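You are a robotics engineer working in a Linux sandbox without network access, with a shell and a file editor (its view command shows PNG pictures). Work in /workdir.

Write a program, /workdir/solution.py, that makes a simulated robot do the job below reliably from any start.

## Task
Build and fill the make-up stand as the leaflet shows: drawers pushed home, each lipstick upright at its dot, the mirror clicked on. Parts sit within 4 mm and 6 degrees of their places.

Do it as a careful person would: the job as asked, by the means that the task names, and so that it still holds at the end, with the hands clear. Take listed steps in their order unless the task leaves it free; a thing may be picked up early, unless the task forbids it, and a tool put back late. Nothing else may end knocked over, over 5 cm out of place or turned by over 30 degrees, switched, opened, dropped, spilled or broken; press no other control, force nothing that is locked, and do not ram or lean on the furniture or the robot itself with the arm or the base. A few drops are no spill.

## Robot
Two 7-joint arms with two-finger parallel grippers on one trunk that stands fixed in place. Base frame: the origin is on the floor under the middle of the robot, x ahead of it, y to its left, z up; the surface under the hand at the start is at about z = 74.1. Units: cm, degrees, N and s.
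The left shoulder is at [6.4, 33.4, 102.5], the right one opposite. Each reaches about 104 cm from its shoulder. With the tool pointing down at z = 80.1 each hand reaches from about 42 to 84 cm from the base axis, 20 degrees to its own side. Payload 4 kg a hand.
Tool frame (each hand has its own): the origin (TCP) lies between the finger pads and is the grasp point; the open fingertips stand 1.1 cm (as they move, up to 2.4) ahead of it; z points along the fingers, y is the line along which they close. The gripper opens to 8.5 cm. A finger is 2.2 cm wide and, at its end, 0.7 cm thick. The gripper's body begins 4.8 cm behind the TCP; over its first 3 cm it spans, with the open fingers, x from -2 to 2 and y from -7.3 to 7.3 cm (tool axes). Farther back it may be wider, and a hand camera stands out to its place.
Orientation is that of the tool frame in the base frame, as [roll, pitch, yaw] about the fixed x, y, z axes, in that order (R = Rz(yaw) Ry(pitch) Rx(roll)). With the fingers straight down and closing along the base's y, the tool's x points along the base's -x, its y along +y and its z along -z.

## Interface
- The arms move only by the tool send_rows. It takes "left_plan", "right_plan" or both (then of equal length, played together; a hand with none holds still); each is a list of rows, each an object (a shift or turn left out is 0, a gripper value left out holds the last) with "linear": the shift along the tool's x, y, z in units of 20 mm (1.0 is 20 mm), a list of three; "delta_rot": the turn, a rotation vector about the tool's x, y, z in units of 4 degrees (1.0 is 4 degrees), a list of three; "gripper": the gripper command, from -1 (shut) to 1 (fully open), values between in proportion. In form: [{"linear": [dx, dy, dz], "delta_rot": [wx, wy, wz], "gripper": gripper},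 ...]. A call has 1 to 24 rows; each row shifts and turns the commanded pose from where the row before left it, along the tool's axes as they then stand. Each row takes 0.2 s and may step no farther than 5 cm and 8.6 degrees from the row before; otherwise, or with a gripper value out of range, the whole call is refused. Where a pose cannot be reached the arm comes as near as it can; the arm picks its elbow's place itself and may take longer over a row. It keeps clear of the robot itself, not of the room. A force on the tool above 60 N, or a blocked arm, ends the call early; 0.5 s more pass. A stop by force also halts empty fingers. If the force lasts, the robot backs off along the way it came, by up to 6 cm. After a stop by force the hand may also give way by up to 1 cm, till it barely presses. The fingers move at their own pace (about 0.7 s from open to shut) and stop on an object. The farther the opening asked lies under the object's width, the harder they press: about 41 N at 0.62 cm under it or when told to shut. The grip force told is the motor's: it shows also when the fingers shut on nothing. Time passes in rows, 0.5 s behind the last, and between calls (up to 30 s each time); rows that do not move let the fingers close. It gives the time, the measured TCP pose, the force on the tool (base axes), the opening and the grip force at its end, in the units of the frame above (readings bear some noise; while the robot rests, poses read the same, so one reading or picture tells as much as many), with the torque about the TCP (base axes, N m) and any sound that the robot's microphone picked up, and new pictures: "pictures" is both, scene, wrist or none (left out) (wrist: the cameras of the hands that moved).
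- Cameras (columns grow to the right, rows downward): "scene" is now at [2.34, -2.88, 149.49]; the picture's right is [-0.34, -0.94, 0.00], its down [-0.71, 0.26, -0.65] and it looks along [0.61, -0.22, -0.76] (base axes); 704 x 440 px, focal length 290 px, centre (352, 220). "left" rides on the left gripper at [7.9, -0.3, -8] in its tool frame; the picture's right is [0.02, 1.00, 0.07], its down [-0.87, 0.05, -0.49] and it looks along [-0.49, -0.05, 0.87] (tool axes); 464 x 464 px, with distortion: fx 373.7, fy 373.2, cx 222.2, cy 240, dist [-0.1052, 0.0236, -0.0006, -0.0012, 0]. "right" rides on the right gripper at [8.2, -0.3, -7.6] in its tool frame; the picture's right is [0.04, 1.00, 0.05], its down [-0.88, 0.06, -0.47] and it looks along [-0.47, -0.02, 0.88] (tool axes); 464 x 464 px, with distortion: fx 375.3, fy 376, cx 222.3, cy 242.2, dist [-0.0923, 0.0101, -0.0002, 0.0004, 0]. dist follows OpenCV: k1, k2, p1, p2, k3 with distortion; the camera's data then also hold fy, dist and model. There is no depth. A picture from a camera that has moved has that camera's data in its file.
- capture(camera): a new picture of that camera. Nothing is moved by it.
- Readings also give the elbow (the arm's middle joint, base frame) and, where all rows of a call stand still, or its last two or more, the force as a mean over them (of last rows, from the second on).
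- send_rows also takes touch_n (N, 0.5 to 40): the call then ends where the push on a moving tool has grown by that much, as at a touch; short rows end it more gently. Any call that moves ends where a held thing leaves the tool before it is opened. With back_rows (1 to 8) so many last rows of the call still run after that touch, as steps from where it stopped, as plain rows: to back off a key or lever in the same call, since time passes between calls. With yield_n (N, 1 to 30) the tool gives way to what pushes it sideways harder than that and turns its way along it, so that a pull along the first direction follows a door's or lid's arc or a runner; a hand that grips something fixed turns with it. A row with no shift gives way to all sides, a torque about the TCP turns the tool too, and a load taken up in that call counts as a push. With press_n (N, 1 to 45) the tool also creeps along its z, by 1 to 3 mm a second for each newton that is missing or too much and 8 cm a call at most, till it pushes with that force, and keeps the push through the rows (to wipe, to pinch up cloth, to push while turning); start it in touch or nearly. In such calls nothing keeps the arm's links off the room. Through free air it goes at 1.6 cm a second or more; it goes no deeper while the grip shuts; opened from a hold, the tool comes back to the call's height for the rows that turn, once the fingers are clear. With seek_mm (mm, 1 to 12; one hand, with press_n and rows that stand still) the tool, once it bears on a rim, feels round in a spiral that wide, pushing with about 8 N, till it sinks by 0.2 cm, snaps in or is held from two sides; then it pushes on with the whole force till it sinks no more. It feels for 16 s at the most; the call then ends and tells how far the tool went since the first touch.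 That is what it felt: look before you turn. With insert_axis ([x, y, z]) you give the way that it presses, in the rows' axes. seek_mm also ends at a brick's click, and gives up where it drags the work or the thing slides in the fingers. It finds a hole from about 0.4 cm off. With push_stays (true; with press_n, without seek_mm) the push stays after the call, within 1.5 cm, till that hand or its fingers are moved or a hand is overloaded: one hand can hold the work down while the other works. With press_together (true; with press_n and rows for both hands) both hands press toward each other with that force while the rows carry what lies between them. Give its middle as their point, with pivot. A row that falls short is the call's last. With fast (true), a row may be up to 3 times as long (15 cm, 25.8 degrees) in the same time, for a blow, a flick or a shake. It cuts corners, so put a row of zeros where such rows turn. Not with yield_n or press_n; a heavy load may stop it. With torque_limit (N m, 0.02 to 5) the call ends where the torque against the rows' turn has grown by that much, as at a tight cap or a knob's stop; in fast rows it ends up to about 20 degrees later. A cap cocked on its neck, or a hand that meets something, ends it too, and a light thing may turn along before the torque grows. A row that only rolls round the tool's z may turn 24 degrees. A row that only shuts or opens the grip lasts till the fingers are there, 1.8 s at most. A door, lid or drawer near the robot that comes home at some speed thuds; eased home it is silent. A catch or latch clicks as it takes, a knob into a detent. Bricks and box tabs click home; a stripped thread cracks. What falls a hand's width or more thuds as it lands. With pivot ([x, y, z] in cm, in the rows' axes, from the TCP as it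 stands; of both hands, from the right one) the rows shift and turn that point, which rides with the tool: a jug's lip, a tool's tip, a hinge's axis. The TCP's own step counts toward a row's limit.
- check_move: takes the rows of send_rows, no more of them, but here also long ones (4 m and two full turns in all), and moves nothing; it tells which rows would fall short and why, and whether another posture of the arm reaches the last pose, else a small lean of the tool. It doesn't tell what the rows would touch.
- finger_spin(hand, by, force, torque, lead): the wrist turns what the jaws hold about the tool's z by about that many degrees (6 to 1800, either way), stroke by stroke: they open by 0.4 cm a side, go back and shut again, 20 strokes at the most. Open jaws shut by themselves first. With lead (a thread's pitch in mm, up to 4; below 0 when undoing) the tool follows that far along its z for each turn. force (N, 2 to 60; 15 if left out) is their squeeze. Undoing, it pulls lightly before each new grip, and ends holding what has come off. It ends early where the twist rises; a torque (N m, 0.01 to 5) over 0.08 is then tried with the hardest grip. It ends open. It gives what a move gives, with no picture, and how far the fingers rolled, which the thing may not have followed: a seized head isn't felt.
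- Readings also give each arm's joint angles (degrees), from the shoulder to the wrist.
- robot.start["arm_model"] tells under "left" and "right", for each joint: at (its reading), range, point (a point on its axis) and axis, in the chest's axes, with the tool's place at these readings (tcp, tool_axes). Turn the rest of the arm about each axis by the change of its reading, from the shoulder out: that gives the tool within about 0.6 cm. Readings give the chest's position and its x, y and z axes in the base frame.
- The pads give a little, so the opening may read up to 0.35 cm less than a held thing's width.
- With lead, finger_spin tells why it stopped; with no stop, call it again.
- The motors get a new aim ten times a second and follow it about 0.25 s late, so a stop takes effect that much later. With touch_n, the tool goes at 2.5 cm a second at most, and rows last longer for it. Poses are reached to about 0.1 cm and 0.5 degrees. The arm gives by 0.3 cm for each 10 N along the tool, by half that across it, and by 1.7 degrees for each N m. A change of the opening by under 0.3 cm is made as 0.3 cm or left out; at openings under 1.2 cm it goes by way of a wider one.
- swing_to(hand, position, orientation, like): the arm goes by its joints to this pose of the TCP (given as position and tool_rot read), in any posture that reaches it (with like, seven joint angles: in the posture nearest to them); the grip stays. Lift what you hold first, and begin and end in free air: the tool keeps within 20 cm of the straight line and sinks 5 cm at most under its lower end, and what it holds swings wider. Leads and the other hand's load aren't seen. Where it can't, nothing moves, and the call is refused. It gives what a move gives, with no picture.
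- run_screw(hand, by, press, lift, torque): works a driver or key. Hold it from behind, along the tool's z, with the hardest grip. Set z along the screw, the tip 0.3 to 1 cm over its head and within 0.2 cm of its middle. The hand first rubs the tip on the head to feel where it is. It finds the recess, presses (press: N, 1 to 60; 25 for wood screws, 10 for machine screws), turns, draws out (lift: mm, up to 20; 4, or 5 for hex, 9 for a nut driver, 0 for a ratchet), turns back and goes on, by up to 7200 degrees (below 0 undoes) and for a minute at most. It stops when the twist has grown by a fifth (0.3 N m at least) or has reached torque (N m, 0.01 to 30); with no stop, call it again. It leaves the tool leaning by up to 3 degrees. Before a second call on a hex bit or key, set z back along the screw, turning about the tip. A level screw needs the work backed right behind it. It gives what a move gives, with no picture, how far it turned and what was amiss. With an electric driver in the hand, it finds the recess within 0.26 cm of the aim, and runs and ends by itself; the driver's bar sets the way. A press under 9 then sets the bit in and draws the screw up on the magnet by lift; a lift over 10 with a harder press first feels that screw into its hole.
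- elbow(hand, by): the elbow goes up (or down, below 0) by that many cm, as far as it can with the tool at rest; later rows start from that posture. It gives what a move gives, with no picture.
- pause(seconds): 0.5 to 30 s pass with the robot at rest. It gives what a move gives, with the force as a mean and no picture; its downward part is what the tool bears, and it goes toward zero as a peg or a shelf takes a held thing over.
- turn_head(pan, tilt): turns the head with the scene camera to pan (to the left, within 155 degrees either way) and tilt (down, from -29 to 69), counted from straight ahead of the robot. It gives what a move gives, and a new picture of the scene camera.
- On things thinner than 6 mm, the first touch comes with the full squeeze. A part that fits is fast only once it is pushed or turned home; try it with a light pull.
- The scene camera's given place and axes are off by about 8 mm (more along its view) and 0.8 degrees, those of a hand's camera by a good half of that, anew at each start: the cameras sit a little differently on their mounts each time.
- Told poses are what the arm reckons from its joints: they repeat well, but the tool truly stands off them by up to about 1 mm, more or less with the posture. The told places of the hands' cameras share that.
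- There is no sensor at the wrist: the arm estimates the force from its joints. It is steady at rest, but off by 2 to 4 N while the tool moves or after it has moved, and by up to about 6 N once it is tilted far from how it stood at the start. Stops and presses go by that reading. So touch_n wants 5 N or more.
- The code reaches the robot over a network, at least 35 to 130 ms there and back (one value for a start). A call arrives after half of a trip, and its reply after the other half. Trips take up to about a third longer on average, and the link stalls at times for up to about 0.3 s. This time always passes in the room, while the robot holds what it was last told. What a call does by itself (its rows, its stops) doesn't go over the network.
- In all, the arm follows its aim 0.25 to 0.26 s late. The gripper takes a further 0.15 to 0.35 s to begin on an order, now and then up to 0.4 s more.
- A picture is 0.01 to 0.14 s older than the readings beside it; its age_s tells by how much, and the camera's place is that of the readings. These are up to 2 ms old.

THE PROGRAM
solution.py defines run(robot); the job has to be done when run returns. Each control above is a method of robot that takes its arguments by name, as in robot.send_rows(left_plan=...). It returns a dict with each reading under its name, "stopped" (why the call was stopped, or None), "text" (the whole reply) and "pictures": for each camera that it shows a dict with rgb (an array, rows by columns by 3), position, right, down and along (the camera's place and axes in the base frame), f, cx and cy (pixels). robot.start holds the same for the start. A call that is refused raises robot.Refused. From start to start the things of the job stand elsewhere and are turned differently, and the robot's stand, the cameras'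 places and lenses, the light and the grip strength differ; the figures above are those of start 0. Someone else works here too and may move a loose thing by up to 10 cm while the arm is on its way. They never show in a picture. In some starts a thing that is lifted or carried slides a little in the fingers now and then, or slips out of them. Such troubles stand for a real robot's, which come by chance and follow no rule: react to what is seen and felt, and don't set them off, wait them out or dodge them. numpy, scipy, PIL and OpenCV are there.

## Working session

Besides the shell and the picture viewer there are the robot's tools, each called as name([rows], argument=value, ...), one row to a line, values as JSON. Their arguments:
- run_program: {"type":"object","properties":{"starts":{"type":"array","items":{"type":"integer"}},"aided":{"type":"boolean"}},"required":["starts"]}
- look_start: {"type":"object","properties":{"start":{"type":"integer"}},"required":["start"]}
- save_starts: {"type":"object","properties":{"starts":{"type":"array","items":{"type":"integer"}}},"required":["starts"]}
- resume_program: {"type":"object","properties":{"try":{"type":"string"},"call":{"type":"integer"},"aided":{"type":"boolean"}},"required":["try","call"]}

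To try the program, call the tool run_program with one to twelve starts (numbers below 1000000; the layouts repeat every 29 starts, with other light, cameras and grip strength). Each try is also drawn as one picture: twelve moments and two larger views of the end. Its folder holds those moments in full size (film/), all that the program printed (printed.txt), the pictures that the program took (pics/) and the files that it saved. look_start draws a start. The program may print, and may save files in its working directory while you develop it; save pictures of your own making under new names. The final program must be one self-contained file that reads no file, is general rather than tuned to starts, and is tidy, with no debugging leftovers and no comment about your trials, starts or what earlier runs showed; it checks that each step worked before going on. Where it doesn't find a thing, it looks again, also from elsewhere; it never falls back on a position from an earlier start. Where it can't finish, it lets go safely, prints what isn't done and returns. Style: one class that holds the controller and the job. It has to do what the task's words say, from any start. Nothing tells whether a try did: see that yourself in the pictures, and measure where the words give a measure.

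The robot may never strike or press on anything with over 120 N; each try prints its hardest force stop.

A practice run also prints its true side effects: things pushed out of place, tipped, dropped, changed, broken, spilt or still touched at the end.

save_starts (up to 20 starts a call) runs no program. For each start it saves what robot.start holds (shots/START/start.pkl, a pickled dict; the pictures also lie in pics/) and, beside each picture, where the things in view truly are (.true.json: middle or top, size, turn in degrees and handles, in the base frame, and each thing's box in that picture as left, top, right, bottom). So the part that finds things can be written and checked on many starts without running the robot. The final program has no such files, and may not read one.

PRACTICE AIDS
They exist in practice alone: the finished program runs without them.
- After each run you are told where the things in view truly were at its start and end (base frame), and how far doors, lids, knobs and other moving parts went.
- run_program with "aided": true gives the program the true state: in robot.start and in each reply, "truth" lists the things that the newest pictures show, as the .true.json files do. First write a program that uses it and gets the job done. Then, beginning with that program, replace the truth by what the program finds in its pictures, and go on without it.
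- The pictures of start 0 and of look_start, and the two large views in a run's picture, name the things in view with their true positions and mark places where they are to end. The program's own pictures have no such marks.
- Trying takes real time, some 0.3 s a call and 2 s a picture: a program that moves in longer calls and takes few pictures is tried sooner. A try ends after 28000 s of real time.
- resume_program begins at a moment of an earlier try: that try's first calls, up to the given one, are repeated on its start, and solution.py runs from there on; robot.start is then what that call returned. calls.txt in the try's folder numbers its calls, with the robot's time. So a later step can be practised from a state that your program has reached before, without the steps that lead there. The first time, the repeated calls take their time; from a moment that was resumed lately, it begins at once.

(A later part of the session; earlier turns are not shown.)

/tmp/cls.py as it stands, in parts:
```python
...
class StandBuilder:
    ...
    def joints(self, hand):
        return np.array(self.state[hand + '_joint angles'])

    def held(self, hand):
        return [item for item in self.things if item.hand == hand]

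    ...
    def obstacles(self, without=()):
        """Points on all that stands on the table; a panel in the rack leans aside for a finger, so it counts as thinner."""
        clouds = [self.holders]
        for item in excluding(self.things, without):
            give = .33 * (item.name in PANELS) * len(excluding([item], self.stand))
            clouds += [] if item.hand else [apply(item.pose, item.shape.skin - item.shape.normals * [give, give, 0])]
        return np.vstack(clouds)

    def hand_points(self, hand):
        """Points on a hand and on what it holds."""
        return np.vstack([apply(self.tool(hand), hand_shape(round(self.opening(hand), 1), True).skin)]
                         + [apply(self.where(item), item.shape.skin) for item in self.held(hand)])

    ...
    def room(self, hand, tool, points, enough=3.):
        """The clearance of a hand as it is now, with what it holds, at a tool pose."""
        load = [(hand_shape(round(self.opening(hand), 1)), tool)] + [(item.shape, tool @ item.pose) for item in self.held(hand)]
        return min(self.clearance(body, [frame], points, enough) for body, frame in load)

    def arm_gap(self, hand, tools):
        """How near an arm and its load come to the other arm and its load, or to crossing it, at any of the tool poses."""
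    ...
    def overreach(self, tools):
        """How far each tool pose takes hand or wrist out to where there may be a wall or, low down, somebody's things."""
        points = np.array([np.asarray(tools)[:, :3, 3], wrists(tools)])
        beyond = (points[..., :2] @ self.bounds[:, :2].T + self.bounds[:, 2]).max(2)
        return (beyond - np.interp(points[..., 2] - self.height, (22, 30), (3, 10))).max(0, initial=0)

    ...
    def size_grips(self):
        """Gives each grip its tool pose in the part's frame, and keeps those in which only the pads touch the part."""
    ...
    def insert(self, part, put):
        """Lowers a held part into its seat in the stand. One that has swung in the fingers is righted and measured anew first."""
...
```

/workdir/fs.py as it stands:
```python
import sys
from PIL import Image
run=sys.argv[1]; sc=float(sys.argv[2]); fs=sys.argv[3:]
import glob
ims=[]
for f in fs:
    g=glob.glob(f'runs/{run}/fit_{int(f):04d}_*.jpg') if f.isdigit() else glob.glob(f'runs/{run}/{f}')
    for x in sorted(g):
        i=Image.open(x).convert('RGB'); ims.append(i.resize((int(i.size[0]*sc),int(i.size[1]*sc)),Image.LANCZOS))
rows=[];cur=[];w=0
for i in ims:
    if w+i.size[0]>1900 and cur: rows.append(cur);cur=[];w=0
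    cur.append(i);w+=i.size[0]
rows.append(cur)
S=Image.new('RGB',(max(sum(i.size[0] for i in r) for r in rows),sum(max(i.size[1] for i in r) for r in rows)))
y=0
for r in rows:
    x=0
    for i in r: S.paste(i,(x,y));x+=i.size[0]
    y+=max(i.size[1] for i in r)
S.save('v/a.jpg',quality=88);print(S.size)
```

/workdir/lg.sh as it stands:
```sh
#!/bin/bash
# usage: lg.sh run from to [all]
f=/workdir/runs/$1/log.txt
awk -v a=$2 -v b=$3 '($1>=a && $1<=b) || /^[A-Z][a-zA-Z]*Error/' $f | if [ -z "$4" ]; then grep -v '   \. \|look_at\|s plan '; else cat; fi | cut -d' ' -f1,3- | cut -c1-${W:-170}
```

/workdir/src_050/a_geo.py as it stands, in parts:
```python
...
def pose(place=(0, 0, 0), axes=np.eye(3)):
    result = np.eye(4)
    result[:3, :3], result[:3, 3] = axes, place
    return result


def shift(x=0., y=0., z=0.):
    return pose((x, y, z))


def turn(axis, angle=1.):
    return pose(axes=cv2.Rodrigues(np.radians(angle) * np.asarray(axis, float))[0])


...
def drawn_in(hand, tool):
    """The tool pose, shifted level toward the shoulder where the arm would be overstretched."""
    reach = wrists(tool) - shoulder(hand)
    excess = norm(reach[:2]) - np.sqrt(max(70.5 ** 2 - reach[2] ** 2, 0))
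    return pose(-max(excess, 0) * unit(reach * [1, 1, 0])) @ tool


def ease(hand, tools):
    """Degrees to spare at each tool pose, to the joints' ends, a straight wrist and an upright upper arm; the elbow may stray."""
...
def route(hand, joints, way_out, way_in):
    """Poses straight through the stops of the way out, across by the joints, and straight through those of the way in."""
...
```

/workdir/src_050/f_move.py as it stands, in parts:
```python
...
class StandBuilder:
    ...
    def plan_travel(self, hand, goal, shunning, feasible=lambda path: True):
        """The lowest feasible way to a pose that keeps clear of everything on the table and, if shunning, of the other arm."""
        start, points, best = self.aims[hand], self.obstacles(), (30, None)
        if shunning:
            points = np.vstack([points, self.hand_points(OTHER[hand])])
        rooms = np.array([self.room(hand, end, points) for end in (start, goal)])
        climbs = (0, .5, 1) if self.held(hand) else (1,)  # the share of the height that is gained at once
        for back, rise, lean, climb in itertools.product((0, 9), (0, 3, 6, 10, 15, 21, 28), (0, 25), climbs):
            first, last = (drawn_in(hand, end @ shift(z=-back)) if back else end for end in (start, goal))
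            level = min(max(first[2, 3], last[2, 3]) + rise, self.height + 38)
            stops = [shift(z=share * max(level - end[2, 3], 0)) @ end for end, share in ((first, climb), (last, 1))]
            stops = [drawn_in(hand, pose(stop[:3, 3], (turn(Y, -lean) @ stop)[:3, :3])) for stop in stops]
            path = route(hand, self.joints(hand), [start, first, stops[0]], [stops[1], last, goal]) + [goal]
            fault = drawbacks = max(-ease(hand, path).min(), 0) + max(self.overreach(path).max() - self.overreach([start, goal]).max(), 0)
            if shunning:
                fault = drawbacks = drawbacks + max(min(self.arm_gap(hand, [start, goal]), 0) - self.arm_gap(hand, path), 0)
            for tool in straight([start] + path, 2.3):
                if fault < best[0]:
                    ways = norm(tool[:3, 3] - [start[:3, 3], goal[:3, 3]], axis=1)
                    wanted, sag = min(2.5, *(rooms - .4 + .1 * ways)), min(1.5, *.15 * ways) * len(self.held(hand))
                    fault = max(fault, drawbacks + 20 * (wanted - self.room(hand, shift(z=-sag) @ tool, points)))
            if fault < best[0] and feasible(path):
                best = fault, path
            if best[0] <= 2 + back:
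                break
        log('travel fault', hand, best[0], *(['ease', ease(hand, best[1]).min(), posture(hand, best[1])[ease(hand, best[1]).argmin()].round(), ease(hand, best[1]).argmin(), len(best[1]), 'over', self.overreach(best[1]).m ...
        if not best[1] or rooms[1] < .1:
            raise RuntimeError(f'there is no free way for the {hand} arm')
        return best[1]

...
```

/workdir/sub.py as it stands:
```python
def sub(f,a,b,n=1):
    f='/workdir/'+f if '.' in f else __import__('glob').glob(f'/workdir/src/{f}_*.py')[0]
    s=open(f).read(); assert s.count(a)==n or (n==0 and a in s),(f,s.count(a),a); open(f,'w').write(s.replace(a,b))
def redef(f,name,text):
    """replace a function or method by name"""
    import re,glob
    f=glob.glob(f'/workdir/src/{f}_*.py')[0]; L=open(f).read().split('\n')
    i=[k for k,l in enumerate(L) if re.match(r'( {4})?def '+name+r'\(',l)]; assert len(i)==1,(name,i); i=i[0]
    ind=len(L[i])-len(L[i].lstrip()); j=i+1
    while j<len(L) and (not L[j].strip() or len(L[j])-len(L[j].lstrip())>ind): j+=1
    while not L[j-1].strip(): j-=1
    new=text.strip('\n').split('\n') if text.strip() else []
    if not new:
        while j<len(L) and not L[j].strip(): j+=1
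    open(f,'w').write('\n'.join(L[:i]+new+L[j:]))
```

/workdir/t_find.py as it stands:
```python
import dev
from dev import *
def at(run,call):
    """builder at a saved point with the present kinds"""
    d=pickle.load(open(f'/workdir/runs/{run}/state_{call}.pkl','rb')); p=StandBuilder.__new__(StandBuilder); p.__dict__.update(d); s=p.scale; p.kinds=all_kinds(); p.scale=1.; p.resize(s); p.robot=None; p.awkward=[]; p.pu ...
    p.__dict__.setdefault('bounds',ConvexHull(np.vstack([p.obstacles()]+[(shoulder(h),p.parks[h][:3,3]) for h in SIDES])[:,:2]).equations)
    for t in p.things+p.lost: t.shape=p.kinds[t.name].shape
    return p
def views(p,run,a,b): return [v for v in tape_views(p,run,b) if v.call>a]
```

```bash
cd /workdir && cat src/a_geo.py
```

```text
"""Builds and fills the make-up stand. Lengths are in cm, angles in degrees, poses are 4 x 4 matrices."""
import contextlib
import functools
import heapq
import itertools
from types import SimpleNamespace as Record

import cv2
import numpy as np
from scipy.optimize import linear_sum_assignment
from scipy.spatial import ConvexHull, KDTree
from scipy.spatial.transform import Rotation

# ---------------------------------------------------------------- poses

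X, Y, Z = np.eye(3)
norm = np.linalg.norm


def pose(place=(0, 0, 0), axes=np.eye(3)):
    result = np.eye(4)
    result[:3, :3], result[:3, 3] = axes, place
    return result


def shift(x=0., y=0., z=0.):
    return pose((x, y, z))


def turn(axis, angle=1.):
    return pose(axes=cv2.Rodrigues(np.radians(angle) * np.asarray(axis, float))[0])


def inverse(frame):
    return pose(-frame[:3, 3] @ frame[:3, :3], frame[:3, :3].T)


def apply(frame, points):
    return np.asarray(points) @ frame[:3, :3].T + frame[:3, 3]


def rotation_vector(frame):
    return Rotation.from_matrix(frame[:3, :3]).as_rotvec(degrees=True)


def nudged(frame, step):
    """The frame shifted by step[:3] and turned by step[3:6], in its own axes."""
    return frame @ pose(step[:3]) @ turn(step[3:6])


def difference(start, end):
    """The step for which nudged(start, step) is end."""
    between = inverse(start) @ end
    return np.r_[between[:3, 3], rotation_vector(between)]


def apart(first, second):
    """Distance and angle between two poses."""
    step = difference(first, second)
    return norm(step[:3]), norm(step[3:])


def levelled(frame, z):
    return shift(frame[0, 3], frame[1, 3], z) @ turn(Z, heading(frame[:, 0]))


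def unit(vectors):
    return vectors / np.maximum(norm(vectors, axis=-1, keepdims=True), 1e-9)


def wrapped(angle, period=360.):
    return (angle + period / 2) % period - period / 2


def heading(vector):
    return np.degrees(np.arctan2(vector[1], vector[0]))


def angle_between(first, second):
    return np.degrees(np.arctan2(norm(np.cross(first, second)), np.dot(first, second)))


def aligning(start, end):
    """The smallest turn that takes one direction into another."""
    return turn(unit(np.cross(start, end)), angle_between(start, end))


# ---------------------------------------------------------------- arms

SIDES = {'left': 1, 'right': -1}
OTHER = {'left': 'right', 'right': 'left'}
UPPER_ARM, FOREARM, WRIST_TO_TCP = 42.08, 31.44, 30.95
REACH = 95.  # over the table, from under a shoulder
FINGERS_DOWN = turn(X, 180)


def shoulder(hand):
    return np.array([6., 33. * SIDES[hand], 102.5])


def wrists(tools):
    return np.asarray(tools)[..., :3, :] @ [0, 0, -WRIST_TO_TCP, 1]


def arm_links(hand, tools, swivel=0.):
    """Upper arm, forearm and elbow axis for an array of tool poses, with the elbow swivelled from straight up."""
    reach = wrists(tools) - shoulder(hand)
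    length = np.clip(norm(reach, axis=1, keepdims=True), 15, UPPER_ARM + FOREARM - 1e-3)
    ahead = unit(reach)
    across = unit(np.cross(Z, ahead))
    up = np.cos(np.radians(swivel)) * np.cross(ahead, across) + np.sin(np.radians(swivel)) * across
    along = (UPPER_ARM ** 2 - FOREARM ** 2 + length ** 2) / (2 * length)
    upper = along * ahead + np.sqrt(UPPER_ARM ** 2 - along ** 2) * up
    return upper, length * ahead - upper, np.cross(up, ahead)


def posture(hand, tools, swivel=0.):
    """Joint angles for an array of tool poses."""
    tools = np.asarray(tools)
    *links, hinge = arm_links(hand, tools, swivel)
    upper, lower = (np.stack([np.cross(hinge, link), hinge, link], axis=2) for link in map(unit, links))
    wrist = lower.transpose(0, 2, 1) @ tools[:, :3, :3] * [-1, -1, 1]

    def ball_joint(m):
        return [np.arctan2(m[:, 1, 2], m[:, 0, 2]), np.arccos(np.clip(m[:, 2, 2], -1, 1)),
                np.arctan2(m[:, 2, 1], -m[:, 2, 0])]

    bend = np.arccos(np.clip((upper[:, :, 2] * lower[:, :, 2]).sum(1), -1, 1))
    side = SIDES[hand]
    return np.degrees(ball_joint(upper) + [bend] + ball_joint(wrist)).T * [-side, 1, side, 1, side, 1, side]


def tool_in_posture(hand, joints):
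    side = SIDES[hand]
    q = joints * [-side, 1, side, 1, side, 1, side]
    elbow = pose(shoulder(hand)) @ turn(Z, q[0]) @ turn(Y, q[1]) @ turn(Z, q[2]) @ shift(z=UPPER_ARM) @ turn(Y, q[3])
    return elbow @ shift(z=FOREARM) @ turn(Z, q[4]) @ turn(Y, q[5]) @ turn(Z, q[6] + 180) @ shift(z=WRIST_TO_TCP)


def arm_balls(hand, tools):
    """Balls (x, y, z, radius) that enclose an arm at each of the tool poses."""
    tools = np.asarray(tools)
    upper, lower, _ = arm_links(hand, tools)
    balls = [((tools @ [x, 0, z, 1])[:, :3], radius)
             for x, z, radius in ((0, -1, 5.5), (0, -7, 7.5), (8, -9.5, 3), (1.5, -15, 7.5), (0, -23, 5.5))]
    balls += [(shoulder(hand) + upper + share * lower, 6) for share in (.25, .5, .75, 1)]
    balls += [(shoulder(hand) + share * upper, 7) for share in (.5, .75, 1)]
    return np.vstack([np.c_[centres, np.full(len(tools), radius)] for centres, radius in balls])


def ball_gap(first, second):
    return (norm(first[:, None, :3] - second[:, :3], axis=2) - first[:, None, 3] - second[:, 3]).min()


def drawn_in(hand, tool):
    """The tool pose, shifted level toward the shoulder where the arm would be overstretched."""
    reach = wrists(tool) - shoulder(hand)
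    excess = norm(reach[:2]) - np.sqrt(max(70.5 ** 2 - reach[2] ** 2, 0))
    return pose(-max(excess, 0) * unit(reach * [1, 1, 0])) @ tool


def ease(hand, tools):
    """Degrees to spare at each tool pose, to the joints' ends, a straight wrist and an upright upper arm; the elbow may stray."""
    q = np.array([posture(hand, tools, swivel) for swivel in (0, -25, 25)]).transpose(2, 0, 1)
    ends = np.minimum(112 - q[5], 166 - abs(q[6])) - [[0], [5], [5]]
    wrist = np.minimum(2 * (q[5] - 8), 170 - abs(q[4]))
    upper_arm = 12 + 2 * q[1, 0] * np.sign(100 - abs(q[0, 0]))
    return np.min([q[3, 0] - 22, 138 - q[3, 0], ends.max(0), wrist.min(0), upper_arm], axis=0)


def rows_through(poses, **more):
    return [{'linear': (step[:3] / 2).tolist(), 'delta_rot': (step[3:] / 4).tolist(), **more}
            for step in map(difference, poses, poses[1:])]


def straight(stops, step=4.5):
    """Poses in small steps along straight lines through the stops."""
    path = []
    for first, second in zip(stops, stops[1:]):
        change = difference(first, second)
        count = int(np.ceil(max(norm(change[:3]), norm(change[3:]) / 1.8) / step - 1e-3))
        path += [nudged(first, change * (i + 1) / count) for i in range(count)]
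    return path


def swept(hand, start, end):
    """Poses in small steps as the joints turn evenly from one posture to another, which keeps them within their limits.
    The wrist stays well bent while the forearm rolls, so that it doesn't flip."""
    def tool_at(share):
        return tool_in_posture(hand, start + share * (end - start) + np.sin(np.pi * share) * bend)

    bend = np.eye(7)[5] * max(55 - (start[5] + end[5]) / 2, 0) * min(abs(end[4] - start[4]) / 90, 1)
    shares = np.linspace(0, 1, 25)
    tools = list(map(tool_at, shares))
    rows = np.cumsum([0] + [max(distance / 4.4, angle / 7.9) for distance, angle in map(apart, tools, tools[1:])])
    return list(map(tool_at, np.interp(np.linspace(0, rows[-1], int(rows[-1]) + 2)[1:], rows, shares)))


def route(hand, joints, way_out, way_in):
    """Poses straight through the stops of the way out, across by the joints, and straight through those of the way in."""
    def postures(tools):
        usual = posture(hand, tools)
        return usual if joints[5] > 0 else wrapped(usual * [1, 1, 1, 1, 1, -1, 1] + 180 * rolls)

    path, rolls = straight(way_out), np.array([0, 0, 0, 0, 1, 0, 1])
    start = np.unwrap(np.vstack([joints * rolls, postures(way_out[:1] + path)]), period=360, axis=0)[-1]
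    end = np.unwrap(postures(way_in[::-1]), period=360, axis=0)[-1]
    return path + swept(hand, start, end) + straight(way_in)
```

```bash
cd /workdir && cat > t_way.py <<'E'
from t_find import *
import time
p=at('051_start110',274); p.size_grips()
hand='right'; goal=p.parks[hand]; start=p.aims[hand]
print(p.joints(hand), p.arm_gap(hand,[start]), ease(hand,[start]))
pts=p.obstacles(); hp=p.hand_points('left')
for back, rise, lean, climb in itertools.product((0, 9), (0, 10), (0, 25), (1,.5,0)):
    first, last = (drawn_in(hand, end @ shift(z=-back)) if back else end for end in (start, goal))
    level = min(max(first[2, 3], last[2, 3]) + rise, p.height + 38)
    stops = [shift(z=share * max(level - end[2, 3], 0)) @ end for end, share in ((first, climb), (last, 1))]
    stops = [drawn_in(hand, pose(stop[:3, 3], (turn(Y, -lean) @ stop)[:3, :3])) for stop in stops]
    path = route(hand, p.joints(hand), [start, first, stops[0]], [stops[1], last, goal]) + [goal]
    print(back,rise,lean,climb,'ease',ease(hand,path).min().round(1),'over',p.overreach(path).max().round(1),'gap',round(p.arm_gap(hand,path),1),'room',round(min(p.room(hand,t,pts) for t in path),1),round(min(p.room(hand,t,hp) for t in path),1))
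E
timeout 500 python t_way.py 2>&1 | tail -30
```

```text
[ 56.7  59.5 -18.8  56.3  69.   46.2  60.6] 4.085920539763826 [34.82]
0 0 0 1 ease 16.1 over 0.0 gap -0.9 room 3.0 1.0
0 0 0 0.5 ease 28.4 over 0.0 gap 0.7 room 3.0 3.0
0 0 0 0 ease 30.6 over 0.0 gap 5.8 room 3.0 3.0
0 0 25 1 ease -64.8 over 46.8 gap -5.5 room 3.0 -1.7
0 0 25 0.5 ease -73.4 over 46.5 gap -0.9 room 3.0 1.4
0 0 25 0 ease -87.4 over 46.9 gap 4.7 room 3.0 3.0
0 10 0 1 ease 11.3 over 0.0 gap -0.7 room 3.0 0.9
0 10 0 0.5 ease 24.5 over 0.0 gap 0.1 room 3.0 1.9
0 10 0 0 ease 24.5 over 0.0 gap 5.7 room 3.0 3.0
0 10 25 1 ease -63.0 over 48.2 gap -7.6 room 3.0 -2.0
0 10 25 0.5 ease -72.2 over 47.7 gap -2.1 room 3.0 0.3
0 10 25 0 ease -85.2 over 48.2 gap 4.5 room 3.0 3.0
9 0 0 1 ease 14.1 over 0.0 gap 0.2 room 3.0 0.5
9 0 0 0.5 ease 14.1 over 0.0 gap 1.4 room 3.0 1.8
9 0 0 0 ease 14.1 over 0.0 gap 4.0 room 3.0 3.0
9 0 25 1 ease -57.8 over 45.5 gap -6.0 room 3.0 -0.2
9 0 25 0.5 ease -65.4 over 45.3 gap -0.5 room 3.0 2.3
9 0 25 0 ease -75.2 over 45.3 gap 3.7 room 3.0 3.0
9 10 0 1 ease 14.1 over 0.0 gap 0.2 room 3.0 0.5
9 10 0 0.5 ease 14.1 over 0.0 gap 1.4 room 3.0 1.8
9 10 0 0 ease 14.1 over 0.0 gap 4.0 room 3.0 3.0
9 10 25 1 ease -57.8 over 45.5 gap -6.0 room 3.0 -0.2
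9 10 25 0.5 ease -65.4 over 45.3 gap -0.5 room 3.0 2.3
9 10 25 0 ease -75.2 over 45.3 gap 3.7 room 3.0 3.0
```

```bash
cd /workdir && cat > e7.py <<'E'
import sys; sys.path.insert(0,'/workdir')
from sub import *
sub('f',"climbs = (0, .5, 1) if self.held(hand) else (1,)  #","climbs = (0, .5, 1) if self.held(hand) else (1, .5, 0)  #")
sub('f',"self.obstacles(), (30, None)","self.obstacles(), (48 if goal is self.parks[hand] else 30, None)")
E
python e7.py; ls runs/051_start110/*.pkl; echo /workdir/runs/051_start110/state_274.pkl > resume.txt; python build.py recover; python fs.py 051_start110 0.8 161 257 261 265; cat extra.py | head -60
```

```text
runs/051_start110/fits.pkl
runs/051_start110/state_100.pkl
runs/051_start110/state_123.pkl
runs/051_start110/state_156.pkl
runs/051_start110/state_167.pkl
runs/051_start110/state_225.pkl
runs/051_start110/state_254.pkl
runs/051_start110/state_274.pkl
runs/051_start110/state_44.pkl
runs/051_start110/state_72.pkl
runs/051_start110/tape.pkl
runs/051_start110/world.pkl
2526 lines
(742, 742)


def one_step(self):
    self.advance()
    self.advance()


def stock(self):
    s = self.scale; self.kinds = all_kinds(); self.scale = 1.; self.resize(s); self.pushes = []; self.size_grips()
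    for t in self.things + self.lost: t.shape = self.kinds[t.name].shape
    self.take_stock()
    self.advance()
    self.advance()


StandBuilder.one_step, StandBuilder.stock = one_step, stock


def recover(self):
    s = self.scale; self.kinds = all_kinds(); self.scale = 1.; self.resize(s); self.pushes = []; self.size_grips()
    for t in self.things + self.lost: t.shape = self.kinds[t.name].shape
    n, work, advance = len(self.stand), StandBuilder.work, StandBuilder.advance
    def first(self):
        StandBuilder.work = work
        raise RuntimeError('resumed')
    def adv(self):
        if len(self.stand) > n: raise EOFError('recovered')
        return advance(self)
    StandBuilder.work, StandBuilder.advance = first, adv
    self.run()


StandBuilder.recover = recover
```

View /workdir/v/a.jpg

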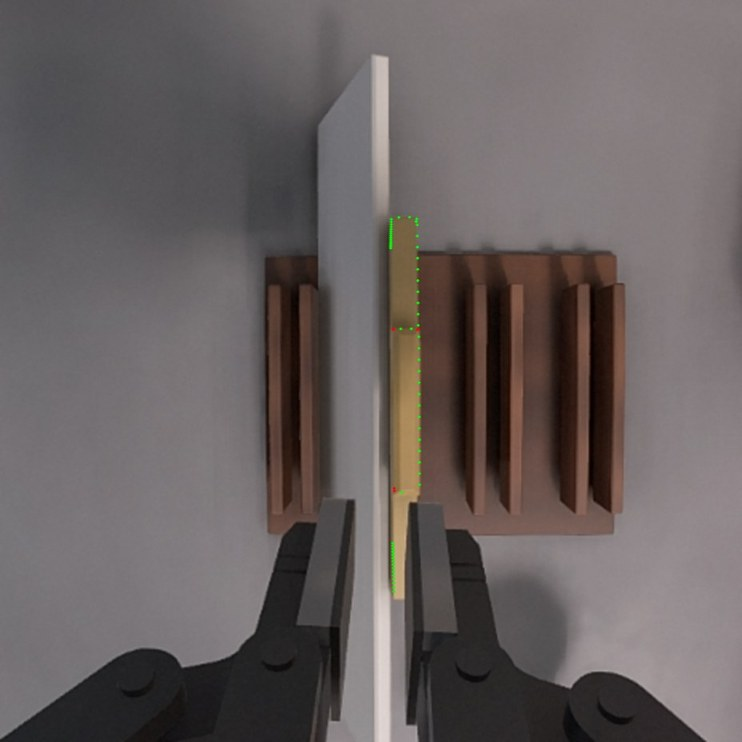

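resume_program(try="051_start110", call=274)

```text
start 110: the program ran to its end; ended at 592 s after 81 calls; force stops 0; side effects: none; picture: runs/052_start110/film.png
truly, at the start (base frame, cm): make-up stand base middle [70.6, -3.5, 74.0], turned 88.0 degrees; upright panel middle [75.2, 38.7, 77.1], turned 84.0 degrees; upright panel middle [74.8, 35.1, 77.1], turned 84.0 degrees; upright panel middle [74.4, 31.4, 77.1], turned 84.0 degrees; white back panel middle [74.9, 41.0, 76.7], turned 174.0 degrees; pink drawer middle [57.8, 17.4, 75.9], turned -106.0 degrees; pink drawer middle [78.8, 17.7, 75.9], turned -102.0 degrees; top deck middle [83.0, -34.0, 75.0], turned -82.0 degrees; ruby lipstick middle [66.8, -30.0, 76.7], turned -83.0 degrees; rose lipstick middle [57.2, -14.2, 76.7], turned 103.0 degrees; coral lipstick middle [70.1, -34.6, 76.7], turned 67.0 degrees; plum lipstick middle [53.9, -19.5, 76.7], turned -173.0 degrees; cocoa lipstick middle [61.2, -43.6, 76.7], turned -30.0 degrees; onyx lipstick middle [63.8, -57.9, 76.7], turned -138.0 degrees; black powder brush middle [53.9, -24.0, 79.9], turned -60.0 degrees; teal shadow brush middle [53.9, -28.2, 79.2], turned 35.0 degrees
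truly, at the end (base frame, cm): make-up stand base middle [62.1, -3.2, 74.0], turned -153.0 degrees; upright panel middle [71.9, 1.8, 77.3], turned 27.0 degrees; upright panel middle [52.4, -8.3, 77.3], turned -153.0 degrees; upright panel middle [62.2, -3.3, 77.3], turned 27.0 degrees; white back panel middle [64.9, -8.6, 76.9], turned -153.0 degrees; pink drawer middle [57.8, 17.4, 75.9], turned -106.0 degrees; pink drawer middle [78.8, 17.7, 75.9], turned -102.0 degrees; top deck middle [83.0, -34.0, 75.0], turned -82.0 degrees; ruby lipstick middle [66.8, -30.0, 76.7], turned -83.0 degrees; rose lipstick middle [62.0, -22.2, 76.7], turned 88.0 degrees; coral lipstick middle [70.1, -34.6, 76.7], turned 67.0 degrees; plum lipstick middle [53.9, -19.5, 76.7], turned -173.0 degrees; cocoa lipstick middle [61.2, -43.6, 76.7], turned -30.0 degrees; onyx lipstick middle [63.8, -57.9, 76.7], turned -138.0 degrees; black powder brush middle [53.9, -24.0, 79.9], turned -60.0 degrees; teal shadow brush middle [53.9, -28.2, 79.2], turned 35.0 degrees
Mishap: resumed.
elf.stand) > n: raise EOFError('recovered')
                            ^^^^^^^^^^^^^^^^^^^^^^^^^^^
EOFError: recovered

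calls 355 real 113
```

```bash
cd /workdir && W=200 ./lg.sh 051_start111 218 262 all | head -60; python build.py
```

```text
218 measure drawer 0.87 [0 -0.01 0.01 -0.07 -0.06 -0.01]
219    . l 5 [42.3 34.07 82.86] err [0.11 0.01 0.06] 0.46 F [0.6 1.9 0.2] open 2.81 {'touch_n': 20} 
220    . l 4 [42.22 34.01 78.64] err [0.05 -0.04 0.04] 0.44 F [-0.5 -0.2 0.8] open 2.81 {'touch_n': 9} 
221    . l 2 [42.22 34.01 78.66] err [0.05 -0.04 0.06] 0.44 F [-0.7 -0.1 1.8] open 0.36  
222    . l 7 [42.21 33.98 81.67] err [0.04 -0.07 0.07] 0.46 F [1.4 0.5 -0.6] open 0.36 {'touch_n': 40} 
224    . l 9 [46.87 33.43 89.51] err [0.09 0.03 0.07] 0.26 F [0.6 0.5 -0.8] open 0.36  
225    . l 8 [49.76 32.94 80.69] err [0.12 0.07 0.09] 0.28 F [-0.9 -0.1 1] open 0.36  
226 look_at right 29.21
228    . r 9 [48.1 10.35 97.93] err [0 0.03 -0.08] 0.08 F [0.9 -0.8 -0.8] open 8.53  
229    . r 8 [45.41 15.39 92.06] err [0.03 0.01 -0.12] 0.26 F [0.1 -0.3 -0.6] open 8.53  
230 measure drawer 0.84 [0 -0.05 0.01 -0.16 -0.03 -0.18] deck 0.72 [0.07 -0.08 0 0.02 -0.09 0.06] [0.01 -0.05 0.03 0.01 0.05 0.03]
231    . l 4 [49.76 31.85 80.71] err [0.08 0.02 0.08] 0.27 F [0.4 0.4 1.2] open 0.36 {'touch_n': 7} 
232    . l 2 [49.77 31.85 80.22] err [0.09 0.02 0.09] 0.20 F [0.6 0 1.1] open 0.36 {'touch_n': 20} 
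233    . l 2 [49.72 31.85 80.18] err [0.11 0.03 0.11] 0.34 F [0.4 0 0.3] open 0.36 {'touch_n': 20} 
235    . l 34 [49.96 29.91 80.1] err [0.18 0.02 0.03] 0.25 F [-0.8 2.4 1.1] open 0.36 {'touch_n': 15} 
236 look_at right 31.56
238    . r 12 [34.33 -0.15 87.21] err [0.04 0.03 -0.05] 0.18 F [-1 0.9 -0.9] open 8.53  
239    . r 12 [48.02 -3.58 98.14] err [0.04 0.06 -0.07] 0.23 F [-0.7 -0.1 1] open 8.53  
240    . r 11 [40.26 14.44 90.89] err [0.07 0.03 -0.07] 0.31 F [0.4 0.2 -0.2] open 8.53  
241 measure drawer 0.80 [0.01 -0.01 0 -0.14 -0.07 -0.04] deck 0.59 [0 0.09 -0.01 0.08 0.05 -0.14] [0 0.02 -0.01 -0.1 -0.02 0.07]
242    . l 13 [50.51 24.14 80.08] err [0.2 -0.05 0.06] 0.27 F [-1.5 1.6 0.2] open 0.36 {'touch_n': 10} 
242 slid [-0.14 -4.56 0.06 -1.01 -0.05 0.1]
243    . l 2 [50.51 24.14 80.08] err [0.2 -0.05 0.06] 0.27 F [-0.6 1.5 0.2] open 1.80  
244    . l 7 [50.52 24.15 87.13] err [0.2 0.03 0.11] 0.27 F [-0.3 -0.5 0] open 1.80  
244 POINT 7
245    . l 2 [50.51 24.15 87.1] err [0.19 0.03 0.08] 0.27 F [-0.4 -0.5 0] open 0.00  
247    . r 12 [50 1.44 107.02] err [0.08 -0.02 -0.02] 0.26 F [0 0.5 0.4] open 8.53  
247 ELBOW right [105 30 87 104 137 -37 61] [47 12 0 103 31 32 176]
248 ASTRAY right 0.09 0.26 [97 19 67 104 165 -29 37] [44 -44 108 180 0 0]
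248 MISHAP the right arm did not follow its way work>advance>push_home>poise>travel>cross>park>travel>cross
248 POINT mishap
250    . l 8 [51.25 32.61 108.15] err [0.14 0 0.15] 0.20 F [-0.1 0.7 1.3] open 0.00  
251    . l 7 [44.07 56.77 108.08] err [0.07 -0.07 0.08] 0.45 F [0.2 0.4 0.3] open 0.00  
251 UNFLIP right [97 19 67 104 165 -29 37]
251 travel fault right 7.62 ease -7.62 [25 8 0 97 9 4 -165] 6 19 over 0.00 [49.92 1.46 107.04 -150.6 28.2 -108.4] [56.29 -28.89 101.9 -173.1 31.1 -152.2]
253    . r 11 [67.26 -16.99 123.47] err [0.01 -0.02 -0.06] 0.18 F [-0.8 -0.2 -0.2] open 8.53  
254    . r 9 [56.27 -28.92 101.84] err [-0.02 -0.03 -0.06] 0.19 F [-0.5 -0.5 0] open 8.53  
255    . r 10 [64.48 -51.26 130.68] err [0.03 0.1 0] 0.26 F [-1.9 1.6 -0.3] open 8.53  
255 travel fault right 4.49 ease 7.72 [-178 2 180 110 90 64 69] 8 29 over 9.43 [64.45 -51.36 130.68 -83.6 50.9 -120.5] [44 -44 108 180 0 0]
257    . r 11 [46.85 -60.87 130.02] err [-0.03 0.02 -0.09] 0.31 F [-1.6 1 -0.1] open 8.53  
258    . r 11 [39.6 -58.99 117.15] err [0.01 0.12 -0.06] 0.25 F [-2.6 0.6 -0.7] open 8.53  
259    . r 9 [43.99 -43.9 108.02] err [-0.01 0.1 0.02] 0.30 F [-1.3 -0.2 -0.8] open 8.53  
259 UNWIND right [110.5 -22.6 106.5 88.8 21.6 84.7 -4.9]
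260 UNWOUND right [-14.7 11.4 1.8 87.4 -0.3 80.9 16.2] [44.07 -43.91 108 179.9 -0.3 -0.3] time_s: 476.5
261    . l 14 [66.29 8.05 111.39] err [0.29 0.05 0.01] 0.46 F [-1.3 0.3 -1.2] open 8.53  
261    . r 7 [65.96 -51.99 111.38] err [-0.04 0.01 0] 0.11 F [0.3 0.5 -0.6] open 8.53  
2493 lines
```

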